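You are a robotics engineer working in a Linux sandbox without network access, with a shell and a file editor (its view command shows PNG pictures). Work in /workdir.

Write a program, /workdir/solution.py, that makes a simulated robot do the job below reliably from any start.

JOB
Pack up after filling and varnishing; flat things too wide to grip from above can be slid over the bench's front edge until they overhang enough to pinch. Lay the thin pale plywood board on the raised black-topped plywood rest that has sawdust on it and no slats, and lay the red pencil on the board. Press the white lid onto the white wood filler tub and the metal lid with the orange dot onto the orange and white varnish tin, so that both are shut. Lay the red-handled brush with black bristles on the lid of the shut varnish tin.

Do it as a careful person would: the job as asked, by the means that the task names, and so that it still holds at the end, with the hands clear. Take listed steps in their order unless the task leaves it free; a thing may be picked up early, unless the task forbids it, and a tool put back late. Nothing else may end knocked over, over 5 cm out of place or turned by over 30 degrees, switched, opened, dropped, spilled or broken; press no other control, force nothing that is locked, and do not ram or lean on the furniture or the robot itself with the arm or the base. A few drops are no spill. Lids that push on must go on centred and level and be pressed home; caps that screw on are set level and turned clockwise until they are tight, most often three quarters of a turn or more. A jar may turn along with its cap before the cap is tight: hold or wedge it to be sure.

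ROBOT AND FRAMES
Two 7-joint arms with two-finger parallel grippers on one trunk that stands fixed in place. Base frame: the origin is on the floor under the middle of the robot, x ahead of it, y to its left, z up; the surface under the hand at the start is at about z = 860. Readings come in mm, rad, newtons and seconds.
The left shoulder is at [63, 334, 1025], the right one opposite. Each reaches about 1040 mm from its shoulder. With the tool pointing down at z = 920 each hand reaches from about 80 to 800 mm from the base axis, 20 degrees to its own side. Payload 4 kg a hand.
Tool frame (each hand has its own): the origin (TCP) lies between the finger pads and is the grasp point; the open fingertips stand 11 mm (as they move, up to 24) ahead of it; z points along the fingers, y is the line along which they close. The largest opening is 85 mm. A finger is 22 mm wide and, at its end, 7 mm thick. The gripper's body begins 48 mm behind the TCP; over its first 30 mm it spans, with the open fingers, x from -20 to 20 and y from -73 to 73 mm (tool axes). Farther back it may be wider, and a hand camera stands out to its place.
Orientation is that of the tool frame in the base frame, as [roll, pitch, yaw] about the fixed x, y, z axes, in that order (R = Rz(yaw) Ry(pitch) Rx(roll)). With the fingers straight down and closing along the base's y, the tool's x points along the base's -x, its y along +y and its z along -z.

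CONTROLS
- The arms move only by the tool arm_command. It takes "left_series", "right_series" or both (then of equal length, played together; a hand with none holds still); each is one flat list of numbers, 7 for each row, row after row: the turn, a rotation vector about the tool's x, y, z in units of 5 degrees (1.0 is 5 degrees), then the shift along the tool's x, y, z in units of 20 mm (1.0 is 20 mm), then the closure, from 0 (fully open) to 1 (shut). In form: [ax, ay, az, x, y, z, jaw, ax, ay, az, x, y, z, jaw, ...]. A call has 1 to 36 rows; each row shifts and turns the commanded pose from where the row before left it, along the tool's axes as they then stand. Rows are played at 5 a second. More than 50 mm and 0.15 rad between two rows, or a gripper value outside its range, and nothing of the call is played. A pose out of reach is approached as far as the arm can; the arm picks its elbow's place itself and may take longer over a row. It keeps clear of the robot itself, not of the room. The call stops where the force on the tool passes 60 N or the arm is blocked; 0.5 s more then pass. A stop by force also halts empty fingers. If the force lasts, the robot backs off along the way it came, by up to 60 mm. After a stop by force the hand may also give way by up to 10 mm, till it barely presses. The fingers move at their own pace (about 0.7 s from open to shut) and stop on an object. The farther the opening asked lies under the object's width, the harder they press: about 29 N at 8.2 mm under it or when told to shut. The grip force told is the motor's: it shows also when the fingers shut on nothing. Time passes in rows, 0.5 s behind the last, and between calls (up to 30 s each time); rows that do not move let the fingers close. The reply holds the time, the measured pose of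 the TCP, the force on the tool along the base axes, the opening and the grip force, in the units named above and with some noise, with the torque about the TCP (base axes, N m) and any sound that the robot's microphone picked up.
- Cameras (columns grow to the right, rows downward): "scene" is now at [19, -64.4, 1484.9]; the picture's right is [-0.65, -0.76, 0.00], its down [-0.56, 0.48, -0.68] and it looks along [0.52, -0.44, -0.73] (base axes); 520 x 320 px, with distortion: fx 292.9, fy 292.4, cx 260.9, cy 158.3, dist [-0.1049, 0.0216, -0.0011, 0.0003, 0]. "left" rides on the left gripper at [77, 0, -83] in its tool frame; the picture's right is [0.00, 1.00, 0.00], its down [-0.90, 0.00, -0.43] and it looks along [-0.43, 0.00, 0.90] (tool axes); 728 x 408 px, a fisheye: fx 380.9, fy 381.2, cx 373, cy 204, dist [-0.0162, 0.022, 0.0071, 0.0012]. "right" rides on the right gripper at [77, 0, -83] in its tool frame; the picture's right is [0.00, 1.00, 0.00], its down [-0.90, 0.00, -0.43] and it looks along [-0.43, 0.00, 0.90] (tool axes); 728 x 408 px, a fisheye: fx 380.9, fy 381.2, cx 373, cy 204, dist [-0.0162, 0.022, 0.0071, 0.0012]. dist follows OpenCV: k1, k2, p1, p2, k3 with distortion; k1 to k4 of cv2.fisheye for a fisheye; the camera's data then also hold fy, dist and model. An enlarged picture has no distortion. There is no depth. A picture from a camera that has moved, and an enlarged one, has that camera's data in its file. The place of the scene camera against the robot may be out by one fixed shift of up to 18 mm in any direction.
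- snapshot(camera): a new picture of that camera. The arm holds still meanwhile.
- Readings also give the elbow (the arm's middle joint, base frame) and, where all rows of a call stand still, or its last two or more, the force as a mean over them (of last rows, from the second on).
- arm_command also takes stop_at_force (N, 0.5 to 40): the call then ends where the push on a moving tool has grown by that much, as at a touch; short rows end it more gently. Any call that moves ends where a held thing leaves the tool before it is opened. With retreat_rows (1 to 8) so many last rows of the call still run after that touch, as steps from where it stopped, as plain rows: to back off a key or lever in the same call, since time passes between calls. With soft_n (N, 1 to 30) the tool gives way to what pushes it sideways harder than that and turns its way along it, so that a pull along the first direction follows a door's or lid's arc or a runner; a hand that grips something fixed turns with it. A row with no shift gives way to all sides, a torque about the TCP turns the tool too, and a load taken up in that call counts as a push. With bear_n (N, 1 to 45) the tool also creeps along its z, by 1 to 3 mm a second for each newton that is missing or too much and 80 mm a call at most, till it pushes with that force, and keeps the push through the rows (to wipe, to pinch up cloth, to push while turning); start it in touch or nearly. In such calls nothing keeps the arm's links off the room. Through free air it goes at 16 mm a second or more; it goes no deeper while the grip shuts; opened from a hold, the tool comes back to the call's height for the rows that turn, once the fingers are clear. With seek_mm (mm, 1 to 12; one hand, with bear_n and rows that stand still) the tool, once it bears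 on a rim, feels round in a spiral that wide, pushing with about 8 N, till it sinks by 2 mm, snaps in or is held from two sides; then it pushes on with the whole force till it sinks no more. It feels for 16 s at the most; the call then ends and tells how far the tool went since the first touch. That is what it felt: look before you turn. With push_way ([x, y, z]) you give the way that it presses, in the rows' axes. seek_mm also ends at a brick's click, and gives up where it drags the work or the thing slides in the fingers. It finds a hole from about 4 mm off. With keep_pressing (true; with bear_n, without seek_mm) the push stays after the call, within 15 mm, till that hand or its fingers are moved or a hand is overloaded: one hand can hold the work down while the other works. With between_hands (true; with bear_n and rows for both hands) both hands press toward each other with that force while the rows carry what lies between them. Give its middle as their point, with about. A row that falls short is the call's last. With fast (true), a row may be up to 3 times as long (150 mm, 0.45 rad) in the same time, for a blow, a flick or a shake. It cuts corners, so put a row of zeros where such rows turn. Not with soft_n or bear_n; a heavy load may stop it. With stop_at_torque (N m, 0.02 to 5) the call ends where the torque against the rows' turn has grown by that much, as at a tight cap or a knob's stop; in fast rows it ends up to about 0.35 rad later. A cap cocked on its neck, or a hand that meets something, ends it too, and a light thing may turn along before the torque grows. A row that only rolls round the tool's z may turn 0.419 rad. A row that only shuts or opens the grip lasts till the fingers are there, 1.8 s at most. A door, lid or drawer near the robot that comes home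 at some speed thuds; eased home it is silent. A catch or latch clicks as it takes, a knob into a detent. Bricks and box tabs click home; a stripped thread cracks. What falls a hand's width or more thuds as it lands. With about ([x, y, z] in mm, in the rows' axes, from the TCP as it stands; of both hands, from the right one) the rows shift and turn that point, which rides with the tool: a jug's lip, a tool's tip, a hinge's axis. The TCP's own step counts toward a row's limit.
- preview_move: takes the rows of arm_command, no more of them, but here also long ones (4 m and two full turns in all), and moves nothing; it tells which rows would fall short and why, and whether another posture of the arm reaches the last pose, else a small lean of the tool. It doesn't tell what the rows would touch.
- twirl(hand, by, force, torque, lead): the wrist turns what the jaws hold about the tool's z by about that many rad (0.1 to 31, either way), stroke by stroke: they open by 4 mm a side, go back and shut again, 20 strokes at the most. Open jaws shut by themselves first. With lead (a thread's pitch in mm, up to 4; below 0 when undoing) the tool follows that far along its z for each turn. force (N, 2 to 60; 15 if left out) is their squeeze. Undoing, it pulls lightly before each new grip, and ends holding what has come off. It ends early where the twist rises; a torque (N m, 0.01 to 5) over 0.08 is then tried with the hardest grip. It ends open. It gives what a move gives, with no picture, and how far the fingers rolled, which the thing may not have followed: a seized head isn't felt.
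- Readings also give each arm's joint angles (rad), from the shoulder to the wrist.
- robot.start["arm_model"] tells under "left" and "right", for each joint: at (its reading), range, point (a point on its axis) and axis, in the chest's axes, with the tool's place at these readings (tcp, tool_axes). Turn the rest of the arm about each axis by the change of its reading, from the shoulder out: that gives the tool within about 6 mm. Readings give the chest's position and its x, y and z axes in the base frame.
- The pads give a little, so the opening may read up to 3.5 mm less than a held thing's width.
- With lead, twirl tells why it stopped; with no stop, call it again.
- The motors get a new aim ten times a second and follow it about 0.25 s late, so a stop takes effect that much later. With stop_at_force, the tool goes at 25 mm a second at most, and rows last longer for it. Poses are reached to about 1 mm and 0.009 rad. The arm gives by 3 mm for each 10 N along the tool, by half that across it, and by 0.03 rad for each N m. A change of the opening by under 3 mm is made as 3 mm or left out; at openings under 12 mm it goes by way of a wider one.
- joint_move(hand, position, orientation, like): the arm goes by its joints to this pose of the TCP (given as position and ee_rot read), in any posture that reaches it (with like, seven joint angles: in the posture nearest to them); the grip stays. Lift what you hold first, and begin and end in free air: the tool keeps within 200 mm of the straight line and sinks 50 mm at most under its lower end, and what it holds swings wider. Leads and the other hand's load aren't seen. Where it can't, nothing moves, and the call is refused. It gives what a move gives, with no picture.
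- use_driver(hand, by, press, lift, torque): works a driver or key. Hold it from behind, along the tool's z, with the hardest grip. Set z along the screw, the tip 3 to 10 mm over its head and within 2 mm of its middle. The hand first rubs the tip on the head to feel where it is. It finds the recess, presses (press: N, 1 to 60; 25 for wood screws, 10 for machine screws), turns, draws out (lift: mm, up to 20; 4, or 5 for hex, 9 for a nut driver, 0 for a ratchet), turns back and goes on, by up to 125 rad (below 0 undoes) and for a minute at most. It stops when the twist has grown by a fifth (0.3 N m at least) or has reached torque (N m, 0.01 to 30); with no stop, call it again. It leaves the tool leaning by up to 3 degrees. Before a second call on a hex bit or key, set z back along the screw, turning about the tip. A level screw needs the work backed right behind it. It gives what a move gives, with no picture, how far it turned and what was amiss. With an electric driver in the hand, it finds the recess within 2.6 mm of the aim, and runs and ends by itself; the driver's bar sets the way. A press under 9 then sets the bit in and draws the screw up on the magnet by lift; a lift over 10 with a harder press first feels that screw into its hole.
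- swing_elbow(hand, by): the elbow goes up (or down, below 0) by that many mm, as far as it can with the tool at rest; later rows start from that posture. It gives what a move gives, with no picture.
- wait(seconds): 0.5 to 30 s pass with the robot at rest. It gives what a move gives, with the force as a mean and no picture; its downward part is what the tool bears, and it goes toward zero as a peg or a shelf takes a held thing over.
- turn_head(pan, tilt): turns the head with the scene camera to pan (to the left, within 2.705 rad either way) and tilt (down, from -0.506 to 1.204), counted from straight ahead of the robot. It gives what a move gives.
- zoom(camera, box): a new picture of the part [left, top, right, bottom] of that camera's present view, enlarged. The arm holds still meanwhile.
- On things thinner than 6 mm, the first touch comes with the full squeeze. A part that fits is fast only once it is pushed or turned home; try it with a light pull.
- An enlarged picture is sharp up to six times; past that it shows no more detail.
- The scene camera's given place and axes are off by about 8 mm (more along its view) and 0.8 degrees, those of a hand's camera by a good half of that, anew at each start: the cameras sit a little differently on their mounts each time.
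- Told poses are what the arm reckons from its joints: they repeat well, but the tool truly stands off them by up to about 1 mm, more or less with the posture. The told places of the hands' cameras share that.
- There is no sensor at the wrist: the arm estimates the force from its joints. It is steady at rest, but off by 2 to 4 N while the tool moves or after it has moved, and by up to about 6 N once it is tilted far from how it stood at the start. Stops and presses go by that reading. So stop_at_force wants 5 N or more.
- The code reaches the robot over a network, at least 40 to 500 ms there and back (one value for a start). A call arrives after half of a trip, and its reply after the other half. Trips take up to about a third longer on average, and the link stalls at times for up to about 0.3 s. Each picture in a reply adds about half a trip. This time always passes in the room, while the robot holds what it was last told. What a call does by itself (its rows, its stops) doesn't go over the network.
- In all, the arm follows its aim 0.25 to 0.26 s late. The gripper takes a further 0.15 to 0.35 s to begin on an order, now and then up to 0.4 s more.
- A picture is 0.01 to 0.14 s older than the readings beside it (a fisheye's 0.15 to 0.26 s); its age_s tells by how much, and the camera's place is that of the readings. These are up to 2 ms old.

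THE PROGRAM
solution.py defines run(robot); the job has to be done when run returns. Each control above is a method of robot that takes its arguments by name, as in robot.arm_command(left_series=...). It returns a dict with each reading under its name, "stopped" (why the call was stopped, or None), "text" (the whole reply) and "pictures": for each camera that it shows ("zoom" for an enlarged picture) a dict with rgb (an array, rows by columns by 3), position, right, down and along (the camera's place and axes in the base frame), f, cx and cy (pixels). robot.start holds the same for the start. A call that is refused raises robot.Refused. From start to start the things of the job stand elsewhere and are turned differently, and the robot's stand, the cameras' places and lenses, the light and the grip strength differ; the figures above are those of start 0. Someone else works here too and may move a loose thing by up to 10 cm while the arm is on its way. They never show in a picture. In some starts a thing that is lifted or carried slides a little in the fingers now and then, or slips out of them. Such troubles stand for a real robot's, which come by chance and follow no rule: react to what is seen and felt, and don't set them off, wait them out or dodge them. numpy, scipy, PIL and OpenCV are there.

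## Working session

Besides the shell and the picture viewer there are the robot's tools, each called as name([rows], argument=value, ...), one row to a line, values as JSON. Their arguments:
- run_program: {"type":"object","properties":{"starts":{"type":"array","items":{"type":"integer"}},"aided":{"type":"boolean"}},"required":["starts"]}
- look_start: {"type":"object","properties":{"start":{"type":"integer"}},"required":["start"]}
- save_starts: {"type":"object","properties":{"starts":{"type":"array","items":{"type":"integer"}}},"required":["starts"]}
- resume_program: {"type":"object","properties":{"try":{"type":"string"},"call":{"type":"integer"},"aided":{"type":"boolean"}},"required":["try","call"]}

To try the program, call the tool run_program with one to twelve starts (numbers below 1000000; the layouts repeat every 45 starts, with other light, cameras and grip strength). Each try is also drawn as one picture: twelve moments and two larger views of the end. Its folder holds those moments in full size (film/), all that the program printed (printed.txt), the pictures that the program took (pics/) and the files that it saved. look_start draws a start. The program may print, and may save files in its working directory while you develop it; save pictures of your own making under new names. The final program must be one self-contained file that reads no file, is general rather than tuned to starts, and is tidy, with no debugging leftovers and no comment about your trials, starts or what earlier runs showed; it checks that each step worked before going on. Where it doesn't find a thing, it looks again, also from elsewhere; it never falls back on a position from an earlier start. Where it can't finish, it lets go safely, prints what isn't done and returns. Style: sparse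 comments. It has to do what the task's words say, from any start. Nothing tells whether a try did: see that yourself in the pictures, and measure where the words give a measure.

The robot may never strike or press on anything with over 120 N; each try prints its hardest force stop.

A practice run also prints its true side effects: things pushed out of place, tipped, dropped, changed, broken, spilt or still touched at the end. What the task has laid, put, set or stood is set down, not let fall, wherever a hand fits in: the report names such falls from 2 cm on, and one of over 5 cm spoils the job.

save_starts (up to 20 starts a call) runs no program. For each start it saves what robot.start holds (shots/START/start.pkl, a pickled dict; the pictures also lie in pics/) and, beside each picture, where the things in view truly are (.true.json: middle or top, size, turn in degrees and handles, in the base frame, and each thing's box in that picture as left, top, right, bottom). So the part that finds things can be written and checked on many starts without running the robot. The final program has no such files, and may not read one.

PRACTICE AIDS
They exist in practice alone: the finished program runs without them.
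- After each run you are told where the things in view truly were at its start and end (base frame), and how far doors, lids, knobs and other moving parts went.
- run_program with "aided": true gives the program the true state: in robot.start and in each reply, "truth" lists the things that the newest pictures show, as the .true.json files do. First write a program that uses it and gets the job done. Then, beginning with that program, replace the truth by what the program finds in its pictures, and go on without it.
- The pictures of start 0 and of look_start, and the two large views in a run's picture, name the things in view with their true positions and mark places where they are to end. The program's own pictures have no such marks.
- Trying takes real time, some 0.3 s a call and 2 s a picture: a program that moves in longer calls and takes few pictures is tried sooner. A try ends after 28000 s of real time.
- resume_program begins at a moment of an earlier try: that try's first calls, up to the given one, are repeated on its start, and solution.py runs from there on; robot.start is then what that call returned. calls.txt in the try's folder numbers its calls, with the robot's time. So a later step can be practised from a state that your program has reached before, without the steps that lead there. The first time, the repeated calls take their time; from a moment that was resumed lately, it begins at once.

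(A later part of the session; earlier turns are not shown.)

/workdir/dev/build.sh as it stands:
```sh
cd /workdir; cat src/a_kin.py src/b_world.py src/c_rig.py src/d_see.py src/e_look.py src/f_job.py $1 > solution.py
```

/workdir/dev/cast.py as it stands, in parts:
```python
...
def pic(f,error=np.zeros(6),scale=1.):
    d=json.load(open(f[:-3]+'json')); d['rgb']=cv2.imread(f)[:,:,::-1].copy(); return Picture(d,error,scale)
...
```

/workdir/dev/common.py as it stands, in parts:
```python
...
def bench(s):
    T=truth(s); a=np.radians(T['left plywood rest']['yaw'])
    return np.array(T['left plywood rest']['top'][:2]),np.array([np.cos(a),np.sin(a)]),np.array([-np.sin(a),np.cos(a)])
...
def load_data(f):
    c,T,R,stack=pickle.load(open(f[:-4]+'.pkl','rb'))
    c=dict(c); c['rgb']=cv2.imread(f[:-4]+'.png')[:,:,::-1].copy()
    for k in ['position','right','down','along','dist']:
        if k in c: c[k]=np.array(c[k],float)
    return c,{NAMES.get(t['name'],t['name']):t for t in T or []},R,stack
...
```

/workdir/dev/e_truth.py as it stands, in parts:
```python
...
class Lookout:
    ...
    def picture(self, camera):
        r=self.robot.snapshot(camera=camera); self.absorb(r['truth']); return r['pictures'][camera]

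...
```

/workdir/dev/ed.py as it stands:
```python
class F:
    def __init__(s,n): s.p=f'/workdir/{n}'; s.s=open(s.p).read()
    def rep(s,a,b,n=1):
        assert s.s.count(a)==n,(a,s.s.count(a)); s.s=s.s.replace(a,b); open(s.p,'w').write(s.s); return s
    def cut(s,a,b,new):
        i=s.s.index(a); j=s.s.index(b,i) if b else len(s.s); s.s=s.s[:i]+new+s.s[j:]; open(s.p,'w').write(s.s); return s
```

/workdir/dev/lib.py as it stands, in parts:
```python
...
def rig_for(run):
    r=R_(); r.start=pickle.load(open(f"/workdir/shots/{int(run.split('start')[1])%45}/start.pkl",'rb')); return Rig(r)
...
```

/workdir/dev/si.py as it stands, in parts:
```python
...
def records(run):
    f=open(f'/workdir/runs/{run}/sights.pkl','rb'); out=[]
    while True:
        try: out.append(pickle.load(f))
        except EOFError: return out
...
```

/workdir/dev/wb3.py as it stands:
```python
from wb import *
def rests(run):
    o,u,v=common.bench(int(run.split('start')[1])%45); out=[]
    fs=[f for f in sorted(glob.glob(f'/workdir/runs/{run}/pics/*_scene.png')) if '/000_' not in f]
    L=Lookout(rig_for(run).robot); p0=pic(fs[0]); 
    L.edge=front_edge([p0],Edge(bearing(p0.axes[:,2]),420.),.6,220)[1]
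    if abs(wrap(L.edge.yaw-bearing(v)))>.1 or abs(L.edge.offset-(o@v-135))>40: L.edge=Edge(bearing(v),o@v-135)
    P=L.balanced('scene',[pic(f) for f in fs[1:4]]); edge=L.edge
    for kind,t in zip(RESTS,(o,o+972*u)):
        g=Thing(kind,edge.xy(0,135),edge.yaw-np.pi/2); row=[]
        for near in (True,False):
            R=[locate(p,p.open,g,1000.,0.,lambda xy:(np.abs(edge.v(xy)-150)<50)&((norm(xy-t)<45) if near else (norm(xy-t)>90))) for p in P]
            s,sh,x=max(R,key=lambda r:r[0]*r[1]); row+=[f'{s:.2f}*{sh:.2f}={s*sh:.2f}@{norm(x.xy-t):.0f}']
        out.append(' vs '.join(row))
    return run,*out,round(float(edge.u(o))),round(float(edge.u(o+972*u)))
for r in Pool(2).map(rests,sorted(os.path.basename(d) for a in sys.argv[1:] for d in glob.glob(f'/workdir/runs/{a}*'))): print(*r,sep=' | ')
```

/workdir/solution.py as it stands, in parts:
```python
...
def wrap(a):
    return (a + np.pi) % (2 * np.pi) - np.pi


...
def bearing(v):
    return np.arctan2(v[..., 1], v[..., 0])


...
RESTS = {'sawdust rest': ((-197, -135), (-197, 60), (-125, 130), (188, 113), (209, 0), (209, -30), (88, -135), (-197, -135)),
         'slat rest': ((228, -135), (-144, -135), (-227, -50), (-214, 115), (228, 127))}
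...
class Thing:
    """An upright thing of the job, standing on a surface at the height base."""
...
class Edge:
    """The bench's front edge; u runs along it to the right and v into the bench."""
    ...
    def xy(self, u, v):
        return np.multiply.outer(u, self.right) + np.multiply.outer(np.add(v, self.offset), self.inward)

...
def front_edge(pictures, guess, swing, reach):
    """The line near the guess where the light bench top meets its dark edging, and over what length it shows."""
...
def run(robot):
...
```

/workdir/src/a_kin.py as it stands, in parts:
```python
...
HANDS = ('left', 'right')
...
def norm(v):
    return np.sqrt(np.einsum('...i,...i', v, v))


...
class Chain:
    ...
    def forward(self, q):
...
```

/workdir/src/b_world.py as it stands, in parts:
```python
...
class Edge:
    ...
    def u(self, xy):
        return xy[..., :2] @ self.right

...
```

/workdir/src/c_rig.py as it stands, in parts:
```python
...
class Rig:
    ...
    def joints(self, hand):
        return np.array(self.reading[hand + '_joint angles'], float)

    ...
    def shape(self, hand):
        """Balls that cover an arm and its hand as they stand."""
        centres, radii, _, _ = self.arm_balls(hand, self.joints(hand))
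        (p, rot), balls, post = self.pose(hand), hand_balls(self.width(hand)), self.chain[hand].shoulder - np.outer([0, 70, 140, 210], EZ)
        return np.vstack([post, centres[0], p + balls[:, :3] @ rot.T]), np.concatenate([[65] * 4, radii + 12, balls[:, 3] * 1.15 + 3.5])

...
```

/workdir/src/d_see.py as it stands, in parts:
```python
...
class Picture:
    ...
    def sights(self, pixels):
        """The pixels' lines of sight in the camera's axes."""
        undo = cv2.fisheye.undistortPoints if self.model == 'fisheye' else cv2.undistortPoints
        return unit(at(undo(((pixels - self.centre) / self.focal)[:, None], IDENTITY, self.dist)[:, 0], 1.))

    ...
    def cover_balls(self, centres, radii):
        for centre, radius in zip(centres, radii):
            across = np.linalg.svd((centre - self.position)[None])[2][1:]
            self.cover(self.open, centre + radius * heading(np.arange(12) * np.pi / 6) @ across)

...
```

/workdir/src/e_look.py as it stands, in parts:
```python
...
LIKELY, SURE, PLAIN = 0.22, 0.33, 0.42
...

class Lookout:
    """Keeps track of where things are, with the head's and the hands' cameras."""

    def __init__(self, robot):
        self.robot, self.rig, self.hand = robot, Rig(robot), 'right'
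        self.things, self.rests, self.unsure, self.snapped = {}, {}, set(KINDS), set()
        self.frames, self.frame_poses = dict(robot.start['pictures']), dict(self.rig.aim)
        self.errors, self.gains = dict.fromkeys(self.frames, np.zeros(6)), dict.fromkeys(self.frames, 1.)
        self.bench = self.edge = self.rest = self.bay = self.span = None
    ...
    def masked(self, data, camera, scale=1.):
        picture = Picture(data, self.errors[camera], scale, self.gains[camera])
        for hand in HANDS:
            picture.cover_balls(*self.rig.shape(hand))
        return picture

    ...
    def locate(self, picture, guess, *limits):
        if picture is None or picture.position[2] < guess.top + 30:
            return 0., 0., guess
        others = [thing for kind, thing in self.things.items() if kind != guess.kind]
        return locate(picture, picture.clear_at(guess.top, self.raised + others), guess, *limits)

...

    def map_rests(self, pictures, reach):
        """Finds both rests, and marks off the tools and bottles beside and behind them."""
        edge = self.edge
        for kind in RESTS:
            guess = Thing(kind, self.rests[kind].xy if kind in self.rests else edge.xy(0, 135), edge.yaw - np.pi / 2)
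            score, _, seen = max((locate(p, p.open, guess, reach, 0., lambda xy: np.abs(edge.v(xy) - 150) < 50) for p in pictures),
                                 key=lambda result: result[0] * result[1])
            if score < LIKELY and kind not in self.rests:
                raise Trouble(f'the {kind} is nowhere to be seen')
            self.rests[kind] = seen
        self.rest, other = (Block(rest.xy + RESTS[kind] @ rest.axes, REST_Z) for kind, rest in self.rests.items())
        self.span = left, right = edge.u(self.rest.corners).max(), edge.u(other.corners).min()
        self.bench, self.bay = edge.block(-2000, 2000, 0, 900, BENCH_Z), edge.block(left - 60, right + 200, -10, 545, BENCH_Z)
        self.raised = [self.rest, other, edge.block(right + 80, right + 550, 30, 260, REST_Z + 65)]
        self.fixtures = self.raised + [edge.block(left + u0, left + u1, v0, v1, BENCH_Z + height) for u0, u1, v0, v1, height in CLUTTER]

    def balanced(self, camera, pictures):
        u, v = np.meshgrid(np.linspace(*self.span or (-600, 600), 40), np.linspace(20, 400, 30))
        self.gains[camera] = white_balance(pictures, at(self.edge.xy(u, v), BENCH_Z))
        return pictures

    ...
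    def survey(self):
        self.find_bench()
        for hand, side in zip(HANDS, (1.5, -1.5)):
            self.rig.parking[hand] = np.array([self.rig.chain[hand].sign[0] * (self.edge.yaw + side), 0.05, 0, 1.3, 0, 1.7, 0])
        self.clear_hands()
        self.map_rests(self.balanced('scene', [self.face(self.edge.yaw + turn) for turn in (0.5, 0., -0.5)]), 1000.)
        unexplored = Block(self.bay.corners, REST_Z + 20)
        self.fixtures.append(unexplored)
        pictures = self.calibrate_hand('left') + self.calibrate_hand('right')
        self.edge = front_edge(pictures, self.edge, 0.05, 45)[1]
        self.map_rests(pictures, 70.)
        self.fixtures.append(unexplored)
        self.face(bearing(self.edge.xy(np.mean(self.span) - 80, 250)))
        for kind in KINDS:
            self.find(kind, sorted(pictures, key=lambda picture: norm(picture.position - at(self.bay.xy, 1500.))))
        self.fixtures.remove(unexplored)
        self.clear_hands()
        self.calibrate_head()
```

View /tmp/m.png

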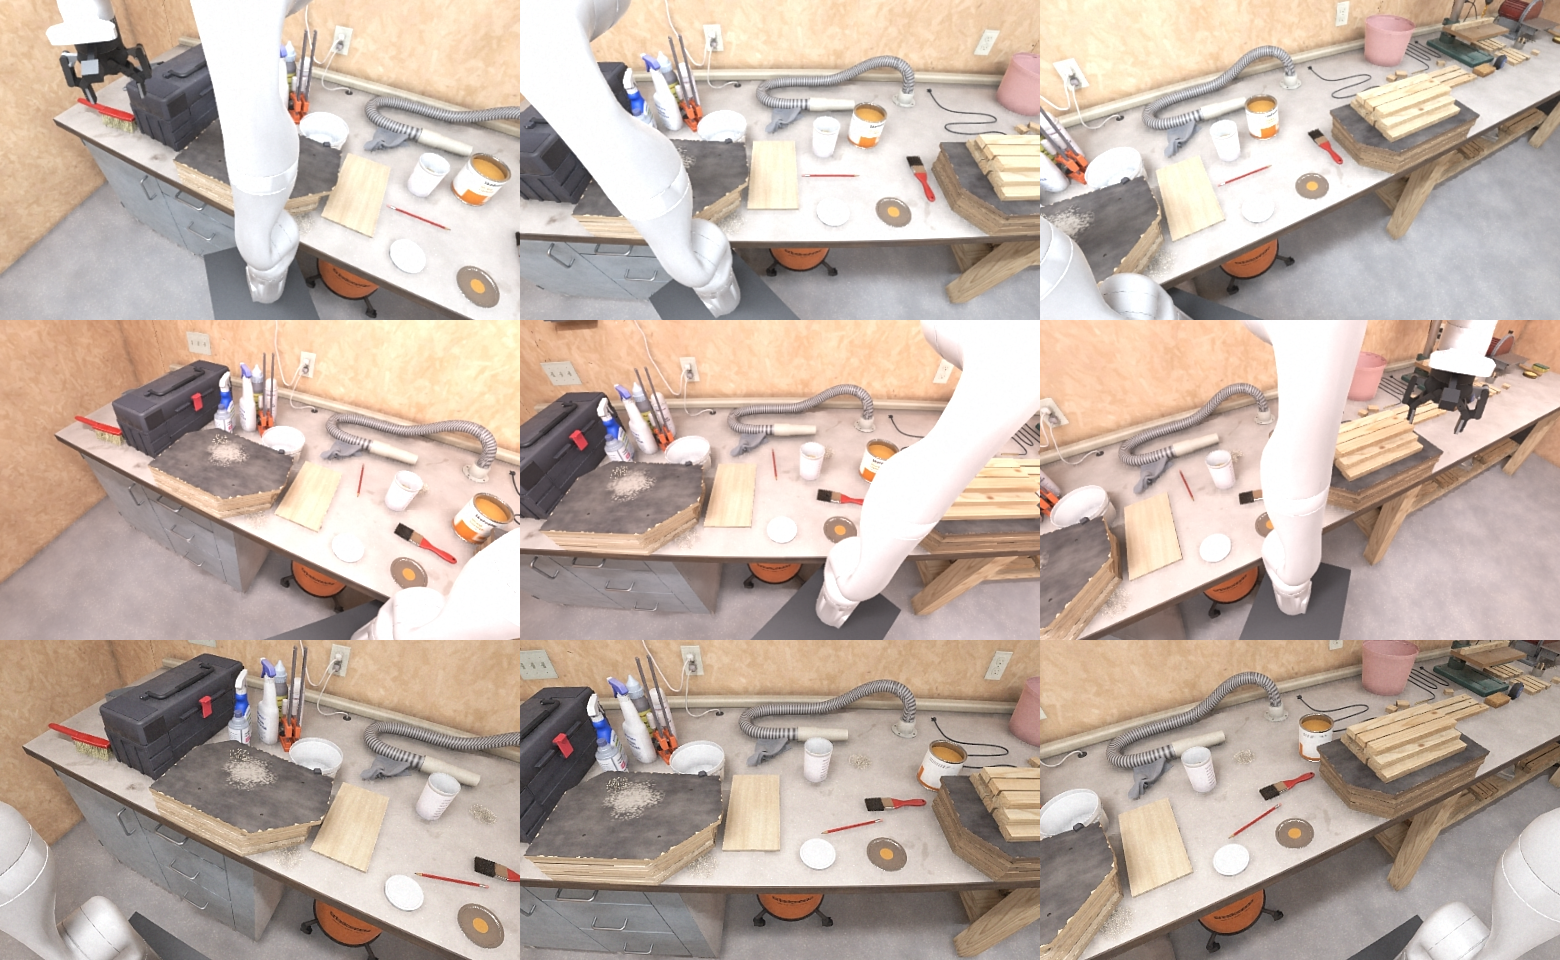

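```bash
cd /workdir/dev; grep -n "def shape" -A16 ../src/c_rig.py; python - <<'E'
s=open('wb3.py').read()
s=s.replace("    P=L.balanced('scene',[pic(f) for f in fs[1:4]]); edge=L.edge\n","""    r=L.rig.reading=dict(L.rig.reading); P=[pic(f) for f in fs[1:4]]
    for h,side in zip(HANDS,(1.5,-1.5)):
        q=np.array([L.rig.chain[h].sign[0]*(L.edge.yaw+side),0.05,0,1.3,0,1.7,np.clip(L.rig.joints(h)[6],-2.6,2.6)]); _,_,tcp,tool=L.rig.chain[h].forward(q)
        r[h+'_joint angles']=q; r[h+'_position']=tcp[0]; r[h+'_ee_rot']=Rotation.from_matrix(tool[0]).as_euler('xyz')
        for p in P: p.cover_balls(*L.rig.shape(h))
    P=L.balanced('scene',P); edge=L.edge
""").replace("row+=[f'{s:.2f}*{sh:.2f}={s*sh:.2f}@{norm(x.xy-t):.0f}']","row+=[f'{s:.2f}*{sh:.2f}={s*sh:.2f}@{edge.u(x.xy)-edge.u(t):.0f}']; M.append(s*sh)").replace("out=[]","out=[]; M=[]")\
.replace("return run,*out,","return round(min(M[0]-M[1],M[2]-M[3]),2),run,*out,").replace("for r in Pool(2).map(","for r in sorted(Pool(2).map(").replace("*')))): print","*')))))[:14]: print")
open('wb4.py','w').write(s)
E
time python wb4.py 020 021 022 023 027 028 029 030
```

```text
123:    def shape(self, hand):
124-        """Balls that cover an arm and its hand as they stand."""
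125-        centres, radii, _, _ = self.arm_balls(hand, self.joints(hand))
126-        (p, rot), balls, post = self.pose(hand), hand_balls(self.width(hand)), self.chain[hand].shoulder - np.outer([0, 70, 140, 210], EZ)
127-        return np.vstack([post, centres[0], p + balls[:, :3] @ rot.T]), np.concatenate([[65] * 4, radii + 12, balls[:, 3] * 1.15 + 3.5])
128-
129-    def clearance(self, hand, q, solids, other_q, opening=None):
130-        """For each posture, the gap between the arm (with the hand, given its opening) and all else."""
131-        other = HANDS[hand == 'left']
132-        points, radii, tcp, tool = self.arm_balls(hand, q)
133-        upper_arm = points[:, :6]
134-        if opening is not None:
135-            balls = hand_balls(opening)
136-            points = np.concatenate([points, tcp[:, None] + balls[:, :3] @ tool.transpose(0, 2, 1)], 1)
137-            radii = np.concatenate([radii, balls[:, 3]])
138-        gap = np.minimum.reduce([distance(points, solids), norm(points[..., :2] - self.MAST) - 28,
139-                                 norm(points - self.HEAD) - 115, points[..., 2] - self.PLATE_Z, self.CEILING - points[..., 2]])  File "/workdir/dev/wb4.py", line 21
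    for r in sorted(Pool(2).map(rests,sorted(os.path.basename(d) for a in sys.argv[1:] for d in glob.glob(f'/workdir/runs/{a}*'))): print(*r,sep=' | ')
                                                                                                                                  ^
SyntaxError: invalid syntax

real	0m0.038s
user	0m0.028s
sys	0m0.008s
```

```bash
cd /workdir/dev; sed -i "s/{a}\*'))): print/{a}*'))))[:14]: print/" wb4.py; time python wb4.py 023 027 028 029 030
```

```text
-0.04 | 027_start179 | 0.54*1.00=0.54@-28 vs 0.29*0.97=0.28@-97 | 0.50*0.39=0.19@-1 vs 0.24*1.00=0.24@-1444 | -380 | 592
0.05 | 023_start95 | 0.59*0.49=0.29@-9 vs 0.36*0.66=0.24@948 | 0.56*1.00=0.56@-19 vs 0.34*0.69=0.24@-969 | -334 | 638
0.06 | 030_start230 | 0.61*0.48=0.29@9 vs 0.23*1.00=0.23@972 | 0.54*1.00=0.54@11 vs 0.42*0.56=0.23@-1012 | -340 | 631
0.15 | 029_start220 | 0.57*1.00=0.57@2 vs 0.26*1.00=0.26@1028 | 0.52*1.00=0.52@-15 vs 0.37*1.00=0.37@-1439 | -333 | 639
0.17 | 028_start193 | 0.37*1.00=0.37@-16 vs 0.21*1.00=0.21@1039 | 0.46*1.00=0.46@-4 vs 0.23*1.00=0.23@-636 | -333 | 639
0.18 | 029_start222 | 0.57*1.00=0.57@13 vs 0.31*0.70=0.22@983 | 0.46*1.00=0.46@15 vs 0.28*1.00=0.28@78 | -330 | 642
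0.18 | 030_start229 | 0.58*1.00=0.58@20 vs 0.24*1.00=0.24@-469 | 0.52*1.00=0.52@13 vs 0.34*1.00=0.34@116 | -335 | 637
0.21 | 023_start124 | 0.57*1.00=0.57@-9 vs 0.38*0.57=0.22@937 | 0.53*1.00=0.53@-9 vs 0.32*1.00=0.32@-1456 | -281 | 691
0.22 | 028_start192 | 0.48*1.00=0.48@-2 vs 0.24*1.00=0.24@975 | 0.46*1.00=0.46@1 vs 0.24*1.00=0.24@-961 | -279 | 693
0.24 | 028_start211 | 0.58*1.00=0.58@-20 vs 0.31*1.00=0.31@-75 | 0.53*1.00=0.53@-29 vs 0.29*1.00=0.29@-94 | -280 | 692
0.24 | 028_start212 | 0.58*1.00=0.58@0 vs 0.25*1.00=0.25@1033 | 0.51*1.00=0.51@-7 vs 0.28*1.00=0.28@-1436 | -323 | 649
0.24 | 029_start184 | 0.58*1.00=0.58@-0 vs 0.38*0.57=0.22@930 | 0.53*1.00=0.53@6 vs 0.29*1.00=0.29@51 | -325 | 647
0.24 | 029_start213 | 0.54*1.00=0.54@-8 vs 0.31*0.82=0.26@963 | 0.49*1.00=0.49@-4 vs 0.25*1.00=0.25@-640 | -338 | 634
0.25 | 023_start112 | 0.56*1.00=0.56@0 vs 0.38*0.82=0.31@952 | 0.62*1.00=0.62@-14 vs 0.27*1.00=0.27@-76 | -432 | 540
real	1m16.625s
user	2m13.817s
sys	0m5.727s
```

```bash
cd /workdir; cat > /tmp/e.py <<'E'
import sys; sys.path.insert(0,'/workdir/dev')
from ed import F
F('src/e_look.py').cut("    def map_rests(","            if score < LIKELY and kind not in self.rests:",'''    def find_rest(self, kind, pictures, reach, known=None):
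        """The best sighting of a rest along the bench's front; the one with the slats is to the right of the other."""
        def allowed(xy):
            return (np.abs(edge.v(xy) - 150) < 50) & (not known or known.kind == kind or side * edge.u(xy - known.xy) > 600)

        edge, side = self.edge, 1 if kind == 'slat rest' else -1
        guess = Thing(kind, self.rests[kind].xy if kind in self.rests else edge.xy(0, 135), edge.yaw - np.pi / 2)
        return max((locate(picture, picture.open, guess, reach, 0., allowed) for picture in pictures), key=clarity)

    def map_rests(self, pictures, reach):
        """Finds both rests, going by the clearer one, and marks off the tools and bottles beside and behind them."""
        edge, clearer = self.edge, max((self.find_rest(kind, pictures, reach) for kind in RESTS), key=clarity)[2]
        for kind in RESTS:
            score, _, seen = self.find_rest(kind, pictures, reach, clearer)
''').rep("class Lookout:",'''def clarity(sighting):
    score, share, _ = sighting
    return score * np.sqrt(share)


class Lookout:''')
E
python /tmp/e.py; cd dev; cat > wb5.py <<'E'
from wb import *
def rests(run):
    o,u,v=common.bench(int(run.split('start')[1])%45); out=[]; M=[]
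    fs=[f for f in sorted(glob.glob(f'/workdir/runs/{run}/pics/*_scene.png')) if '/000_' not in f]
    L=Lookout(rig_for(run).robot); p0=pic(fs[0]); 
    L.edge=front_edge([p0],Edge(bearing(p0.axes[:,2]),420.),.6,220)[1]
    if abs(wrap(L.edge.yaw-bearing(v)))>.1 or abs(L.edge.offset-(o@v-135))>40: L.edge=Edge(bearing(v),o@v-135)
    r=L.rig.reading=dict(L.rig.reading); P=[pic(f) for f in fs[1:4]]
    for h,side in zip(HANDS,(1.5,-1.5)):
        q=np.array([L.rig.chain[h].sign[0]*(L.edge.yaw+side),0.05,0,1.3,0,1.7,np.clip(L.rig.joints(h)[6],-2.6,2.6)]); _,_,tcp,tool=L.rig.chain[h].forward(q)
        r[h+'_joint angles']=q; r[h+'_position']=tcp[0]; r[h+'_ee_rot']=Rotation.from_matrix(tool[0]).as_euler('xyz')
        for p in P: p.cover_balls(*L.rig.shape(h))
    L.map_rests(L.balanced('scene',P),1000.); edge=L.edge; T=dict(zip(RESTS,(o,o+972*u)))
    for (kind,t),other,side in zip(T.items(),(o+972*u,o),(-1,1)):
        g=Thing(kind,edge.xy(0,135),edge.yaw-np.pi/2); row=[]
        for near in (True,False):
            R=[locate(p,p.open,g,1000.,0.,lambda xy:(np.abs(edge.v(xy)-150)<50)&(side*edge.u(xy-other)>600)&((norm(xy-t)<45) if near else (norm(xy-t)>90))) for p in P]
            b=max(R,key=clarity); row+=[f'{clarity(b):.2f}@{edge.u(b[2].xy-t):.0f}']; M.append(clarity(b))
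        out.append(' vs '.join(row))
    return round(min(M[0]-M[1],M[2]-M[3]),2),run,*out,round(max(norm(L.rests[k].xy-t) for k,t in T.items()))
A=sorted(Pool(2).map(rests,sorted(os.path.basename(d) for a in sys.argv[1:] for d in glob.glob(f'/workdir/runs/{a}*'))))
for r in A[:8]: print(*r,sep=' | ')
print(len(A),'worst miss',max(a[-1] for a in A),'layouts',len({int(a[1].split('start')[1])%45 for a in A}))
E
time python wb5.py 022 023 027 028 029 030; cd ..; sh dev/build.sh; python -c "import solution"; cp solution.py dev/solution_031.py; diff dev/solution_030.py solution.py
```

```text
597a598
> BENCH_TINT = np.array([1.04, 0.99, 0.97])
607c608
<     def __init__(self, data, error, scale=1.):
---
>     def __init__(self, data, error, scale=1., gains=1.):
613c614
<         self.open = np.ones(self.rgb.shape[:2], np.uint8)
---
>         self.open, self.gains = np.ones(self.rgb.shape[:2], np.uint8), gains
671c672,673
<         hue, strength, light = cv2.split(cv2.cvtColor(cv2.GaussianBlur(np.float32(self.rgb) / 255, (0, 0), 0.6), cv2.COLOR_RGB2HSV))
---
>         balanced = np.float32(ramp(self.rgb * self.gains, 0, 255))
>         hue, strength, light = cv2.split(cv2.cvtColor(cv2.GaussianBlur(balanced, (0, 0), 0.6), cv2.COLOR_RGB2HSV))
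837a840,853
> def white_balance(pictures, points):
>     """The gains that undo a camera's colour cast, going by these points of the bench top."""
>     shown = np.zeros((0, 3))
>     for picture in pictures:
>         pixels = picture.pixels(points)
>         shown = np.vstack([shown, picture.sample(picture.rgb, pixels)[(picture.sample(picture.open, pixels) > 0) & picture.faces(points)]])
>     shown = shown[(shown.max(1) > 90) & (shown.max(1) < 250)]
>     cast = np.median(shown / shown.mean(1, keepdims=True), 0) / BENCH_TINT if len(shown) > 50 else np.ones(3)
>     gains = cast.max() / cast
>     for picture in pictures:
>         picture.gains = gains
>     return gains
> 
> 
876a893,897
> def clarity(sighting):
>     score, share, _ = sighting
>     return score * np.sqrt(share)
> 
> 
884c905
<         self.errors = dict.fromkeys(self.frames, np.zeros(6))
---
>         self.errors, self.gains = dict.fromkeys(self.frames, np.zeros(6)), dict.fromkeys(self.frames, 1.)
901c922
<         picture = Picture(data, self.errors[camera], scale)
---
>         picture = Picture(data, self.errors[camera], scale, self.gains[camera])
1078a1100,1108
>     def find_rest(self, kind, pictures, reach, known=None):
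>         """The best sighting of a rest along the bench's front; the one with the slats is to the right of the other."""
>         def allowed(xy):
>             return (np.abs(edge.v(xy) - 150) < 50) & (not known or known.kind == kind or side * edge.u(xy - known.xy) > 600)
> 
>         edge, side = self.edge, 1 if kind == 'slat rest' else -1
>         guess = Thing(kind, self.rests[kind].xy if kind in self.rests else edge.xy(0, 135), edge.yaw - np.pi / 2)
>         return max((locate(picture, picture.open, guess, reach, 0., allowed) for picture in pictures), key=clarity)
> 
1080,1081c1110,1111
<         """Finds both rests, and marks off the tools and bottles beside and behind them."""
<         edge = self.edge
---
>         """Finds both rests, going by the clearer one, and marks off the tools and bottles beside and behind them."""
>         edge, clearer = self.edge, max((self.find_rest(kind, pictures, reach) for kind in RESTS), key=clarity)[2]
1083,1085c1113
<             guess = Thing(kind, self.rests[kind].xy if kind in self.rests else edge.xy(0, 135), edge.yaw - np.pi / 2)
<             score, _, seen = max((locate(p, p.open, guess, reach, 0., lambda xy: np.abs(edge.v(xy) - 150) < 50) for p in pictures),
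<                                  key=lambda result: result[0] * result[1])
---
>             score, _, seen = self.find_rest(kind, pictures, reach, clearer)
1094a1123,1127
>     def balanced(self, camera, pictures):
>         u, v = np.meshgrid(np.linspace(*self.span or (-600, 600), 40), np.linspace(20, 400, 30))
>         self.gains[camera] = white_balance(pictures, at(self.edge.xy(u, v), BENCH_Z))
>         return pictures
> 
1103c1136
<         return pictures
---
>         return self.balanced(hand, pictures)
1119c1152
<         self.map_rests([self.face(self.edge.yaw + turn) for turn in (0.5, 0., -0.5)], 1000.)
---
>         self.map_rests(self.balanced('scene', [self.face(self.edge.yaw + turn) for turn in (0.5, 0., -0.5)]), 1000.)
multiprocessing.pool.RemoteTraceback: 
"""
Traceback (most recent call last):
  File "/workdir/dev/wb5.py", line 5, in rests
    L=Lookout(rig_for(run).robot); p0=pic(fs[0]);
                                          ~~^^^
IndexError: list index out of range
"""

The above exception was the direct cause of the following exception:

Traceback (most recent call last):
  File "/workdir/dev/wb5.py", line 21, in <module>
    A=sorted(Pool(2).map(rests,sorted(os.path.basename(d) for a in sys.argv[1:] for d in glob.glob(f'/workdir/runs/{a}*'))))
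             ~~~~~~~~~~~^^^^^^^^^^^^^^^^^^^^^^^^^^^^^^^^^^^^^^^^^^^^^^^^^^^^^^^^^^^^^^^^^^^^^^^^^^^^^^^^^^^^^^^^^^^^^^^^^^^
IndexError: list index out of range

real	1m42.401s
user	3m2.827s
sys	0m2.896s
```

```bash
cd /workdir/dev; sed -i "s|for d in glob.glob(f'/workdir/runs/{a}\*'))))|for d in glob.glob(f'/workdir/runs/{a}*') if len(glob.glob(d+'/pics/*_scene.png'))>=5)))|" wb5.py; time python wb5.py 022 023 027 028 029 030; md5sum ../solution.py solution_031.py
```

```text
-0.02 | 027_start179 | 0.54@-28 vs 0.28@-97 | 0.31@-1 vs 0.34@179 | 57
0.15 | 028_start193 | 0.37@-16 vs 0.22@-83 | 0.46@-4 vs 0.19@72 | 16
0.17 | 023_start95 | 0.41@-9 vs 0.24@-144 | 0.56@-19 vs 0.32@-88 | 20
0.18 | 029_start222 | 0.57@13 vs 0.23@79 | 0.46@15 vs 0.28@78 | 15
0.18 | 030_start229 | 0.58@20 vs 0.24@-469 | 0.52@13 vs 0.34@116 | 20
0.19 | 029_start220 | 0.57@2 vs 0.17@-515 | 0.52@-15 vs 0.33@76 | 17
0.2 | 029_start181 | 0.58@-11 vs 0.24@-85 | 0.53@-14 vs 0.33@-82 | 19
0.2 | 030_start230 | 0.42@9 vs 0.22@-120 | 0.54@11 vs 0.25@-118 | 13
60 worst miss 57 layouts 44
623f2acef27ad2ac3af2c0ad999eaa13  ../solution.py
623f2acef27ad2ac3af2c0ad999eaa13  solution_031.py
real	1m45.473s
user	3m12.779s
sys	0m2.796s
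```

```bash
cd /workdir/dev; head -5 ../runs/027_start179/printed.txt | cut -c1-200; ls ../runs/027_start179/data | head -32 | tr '\n' ' '; cat > wb6.py <<'E'
from wb import *
def rests(run):
    o,u,v=common.bench(int(run.split('start')[1])%45); T=dict(zip(RESTS,(o,o+972*u)))
    L=Lookout(rig_for(run).robot); L.edge=Edge(bearing(v),o@v-135); L.span=(L.edge.u(o)+210,L.edge.u(o)+744); P=[]
    for rec in records(run): L.errors[rec[0][1]]=rec[0][2]
    for h in HANDS:
        Q=[]
        for f in sorted(glob.glob(f'/workdir/runs/{run}/data/*_{h}.png'))[:5]:
            c,_,R,_=common.load_data(f); L.rig.reading=R; Q.append(L.masked(c,h))
        P+=L.balanced(h,Q)
    out=[]
    for reach,off in ((70.,0),(230.,0),(230.,180),(230.,-180)):
        L.rests={k:Thing(k,t+off*u) for k,t in T.items()}; t0=time.process_time(); L.map_rests(P,reach)
        out.append([round(norm(L.rests[k].xy-t)) for k,t in T.items()])
    return int(np.max(out)),run,len(P),out,round(time.process_time()-t0,1)
A=sorted(Pool(2).map(rests,sorted(os.path.basename(d) for a in sys.argv[1:] for d in glob.glob(f'/workdir/runs/{a}*') if os.path.exists(d+'/sights.pkl') and len(glob.glob(d+'/pics/*_scene.png'))>=5)))[::-1]
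for r in A[:6]+[a for a in A if a[1].endswith(('179','t95'))]: print(*r,sep=' | ')
print(len(A))
E
time python wb6.py 023 027 028 029
```

```text
002_scene.pkl 002_scene.png 008_scene.pkl 008_scene.png 010_scene.pkl 010_scene.png 012_scene.pkl 012_scene.png 016_left.pkl 016_left.png 019_left.pkl 019_left.png 022_left.pkl 022_left.png 025_left.pkl 025_left.png 029_left.pkl 029_left.png 037_right.pkl 037_right.png 040_right.pkl 040_right.png 043_right.pkl 043_right.png 047_right.pkl 047_right.png 051_right.pkl 051_right.png 053_scene.pkl 053_scene.png 056_zoom.pkl 056_zoom.png 6 | 028_start208 | 10 | [[6, 3], [6, 3], [6, 3], [6, 3]] | 2.1
5 | 028_start186 | 10 | [[5, 3], [5, 3], [5, 3], [5, 3]] | 2.1
5 | 027_start172 | 10 | [[5, 2], [5, 2], [5, 2], [5, 2]] | 2.1
5 | 027_start162 | 10 | [[2, 2], [2, 2], [2, 2], [5, 2]] | 2.1
5 | 027_start159 | 10 | [[5, 1], [5, 1], [5, 1], [5, 1]] | 2.0
5 | 027_start152 | 10 | [[2, 5], [2, 5], [2, 5], [2, 5]] | 2.1
3 | 027_start179 | 10 | [[2, 2], [2, 2], [2, 1], [3, 2]] | 2.2
2 | 023_start95 | 10 | [[1, 1], [1, 1], [1, 2], [1, 1]] | 2.0
48
real	3m37.275s
user	7m1.214s
sys	0m5.741s
```

```bash
cd /workdir; sed -i 's/self.map_rests(pictures, 70.)/self.map_rests(pictures, 230.)/' src/e_look.py; sh dev/build.sh; python -c "import solution"; cp solution.py dev/solution_031.py; md5sum solution.py; grep -n "map_rests" solution.py
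```

```text
6c47b9cfd2ccd8add78c5933c32d9e99  solution.py
1109:    def map_rests(self, pictures, reach):
1152:        self.map_rests(self.balanced('scene', [self.face(self.edge.yaw + turn) for turn in (0.5, 0., -0.5)]), 1000.)
1157:        self.map_rests(pictures, 230.)
```

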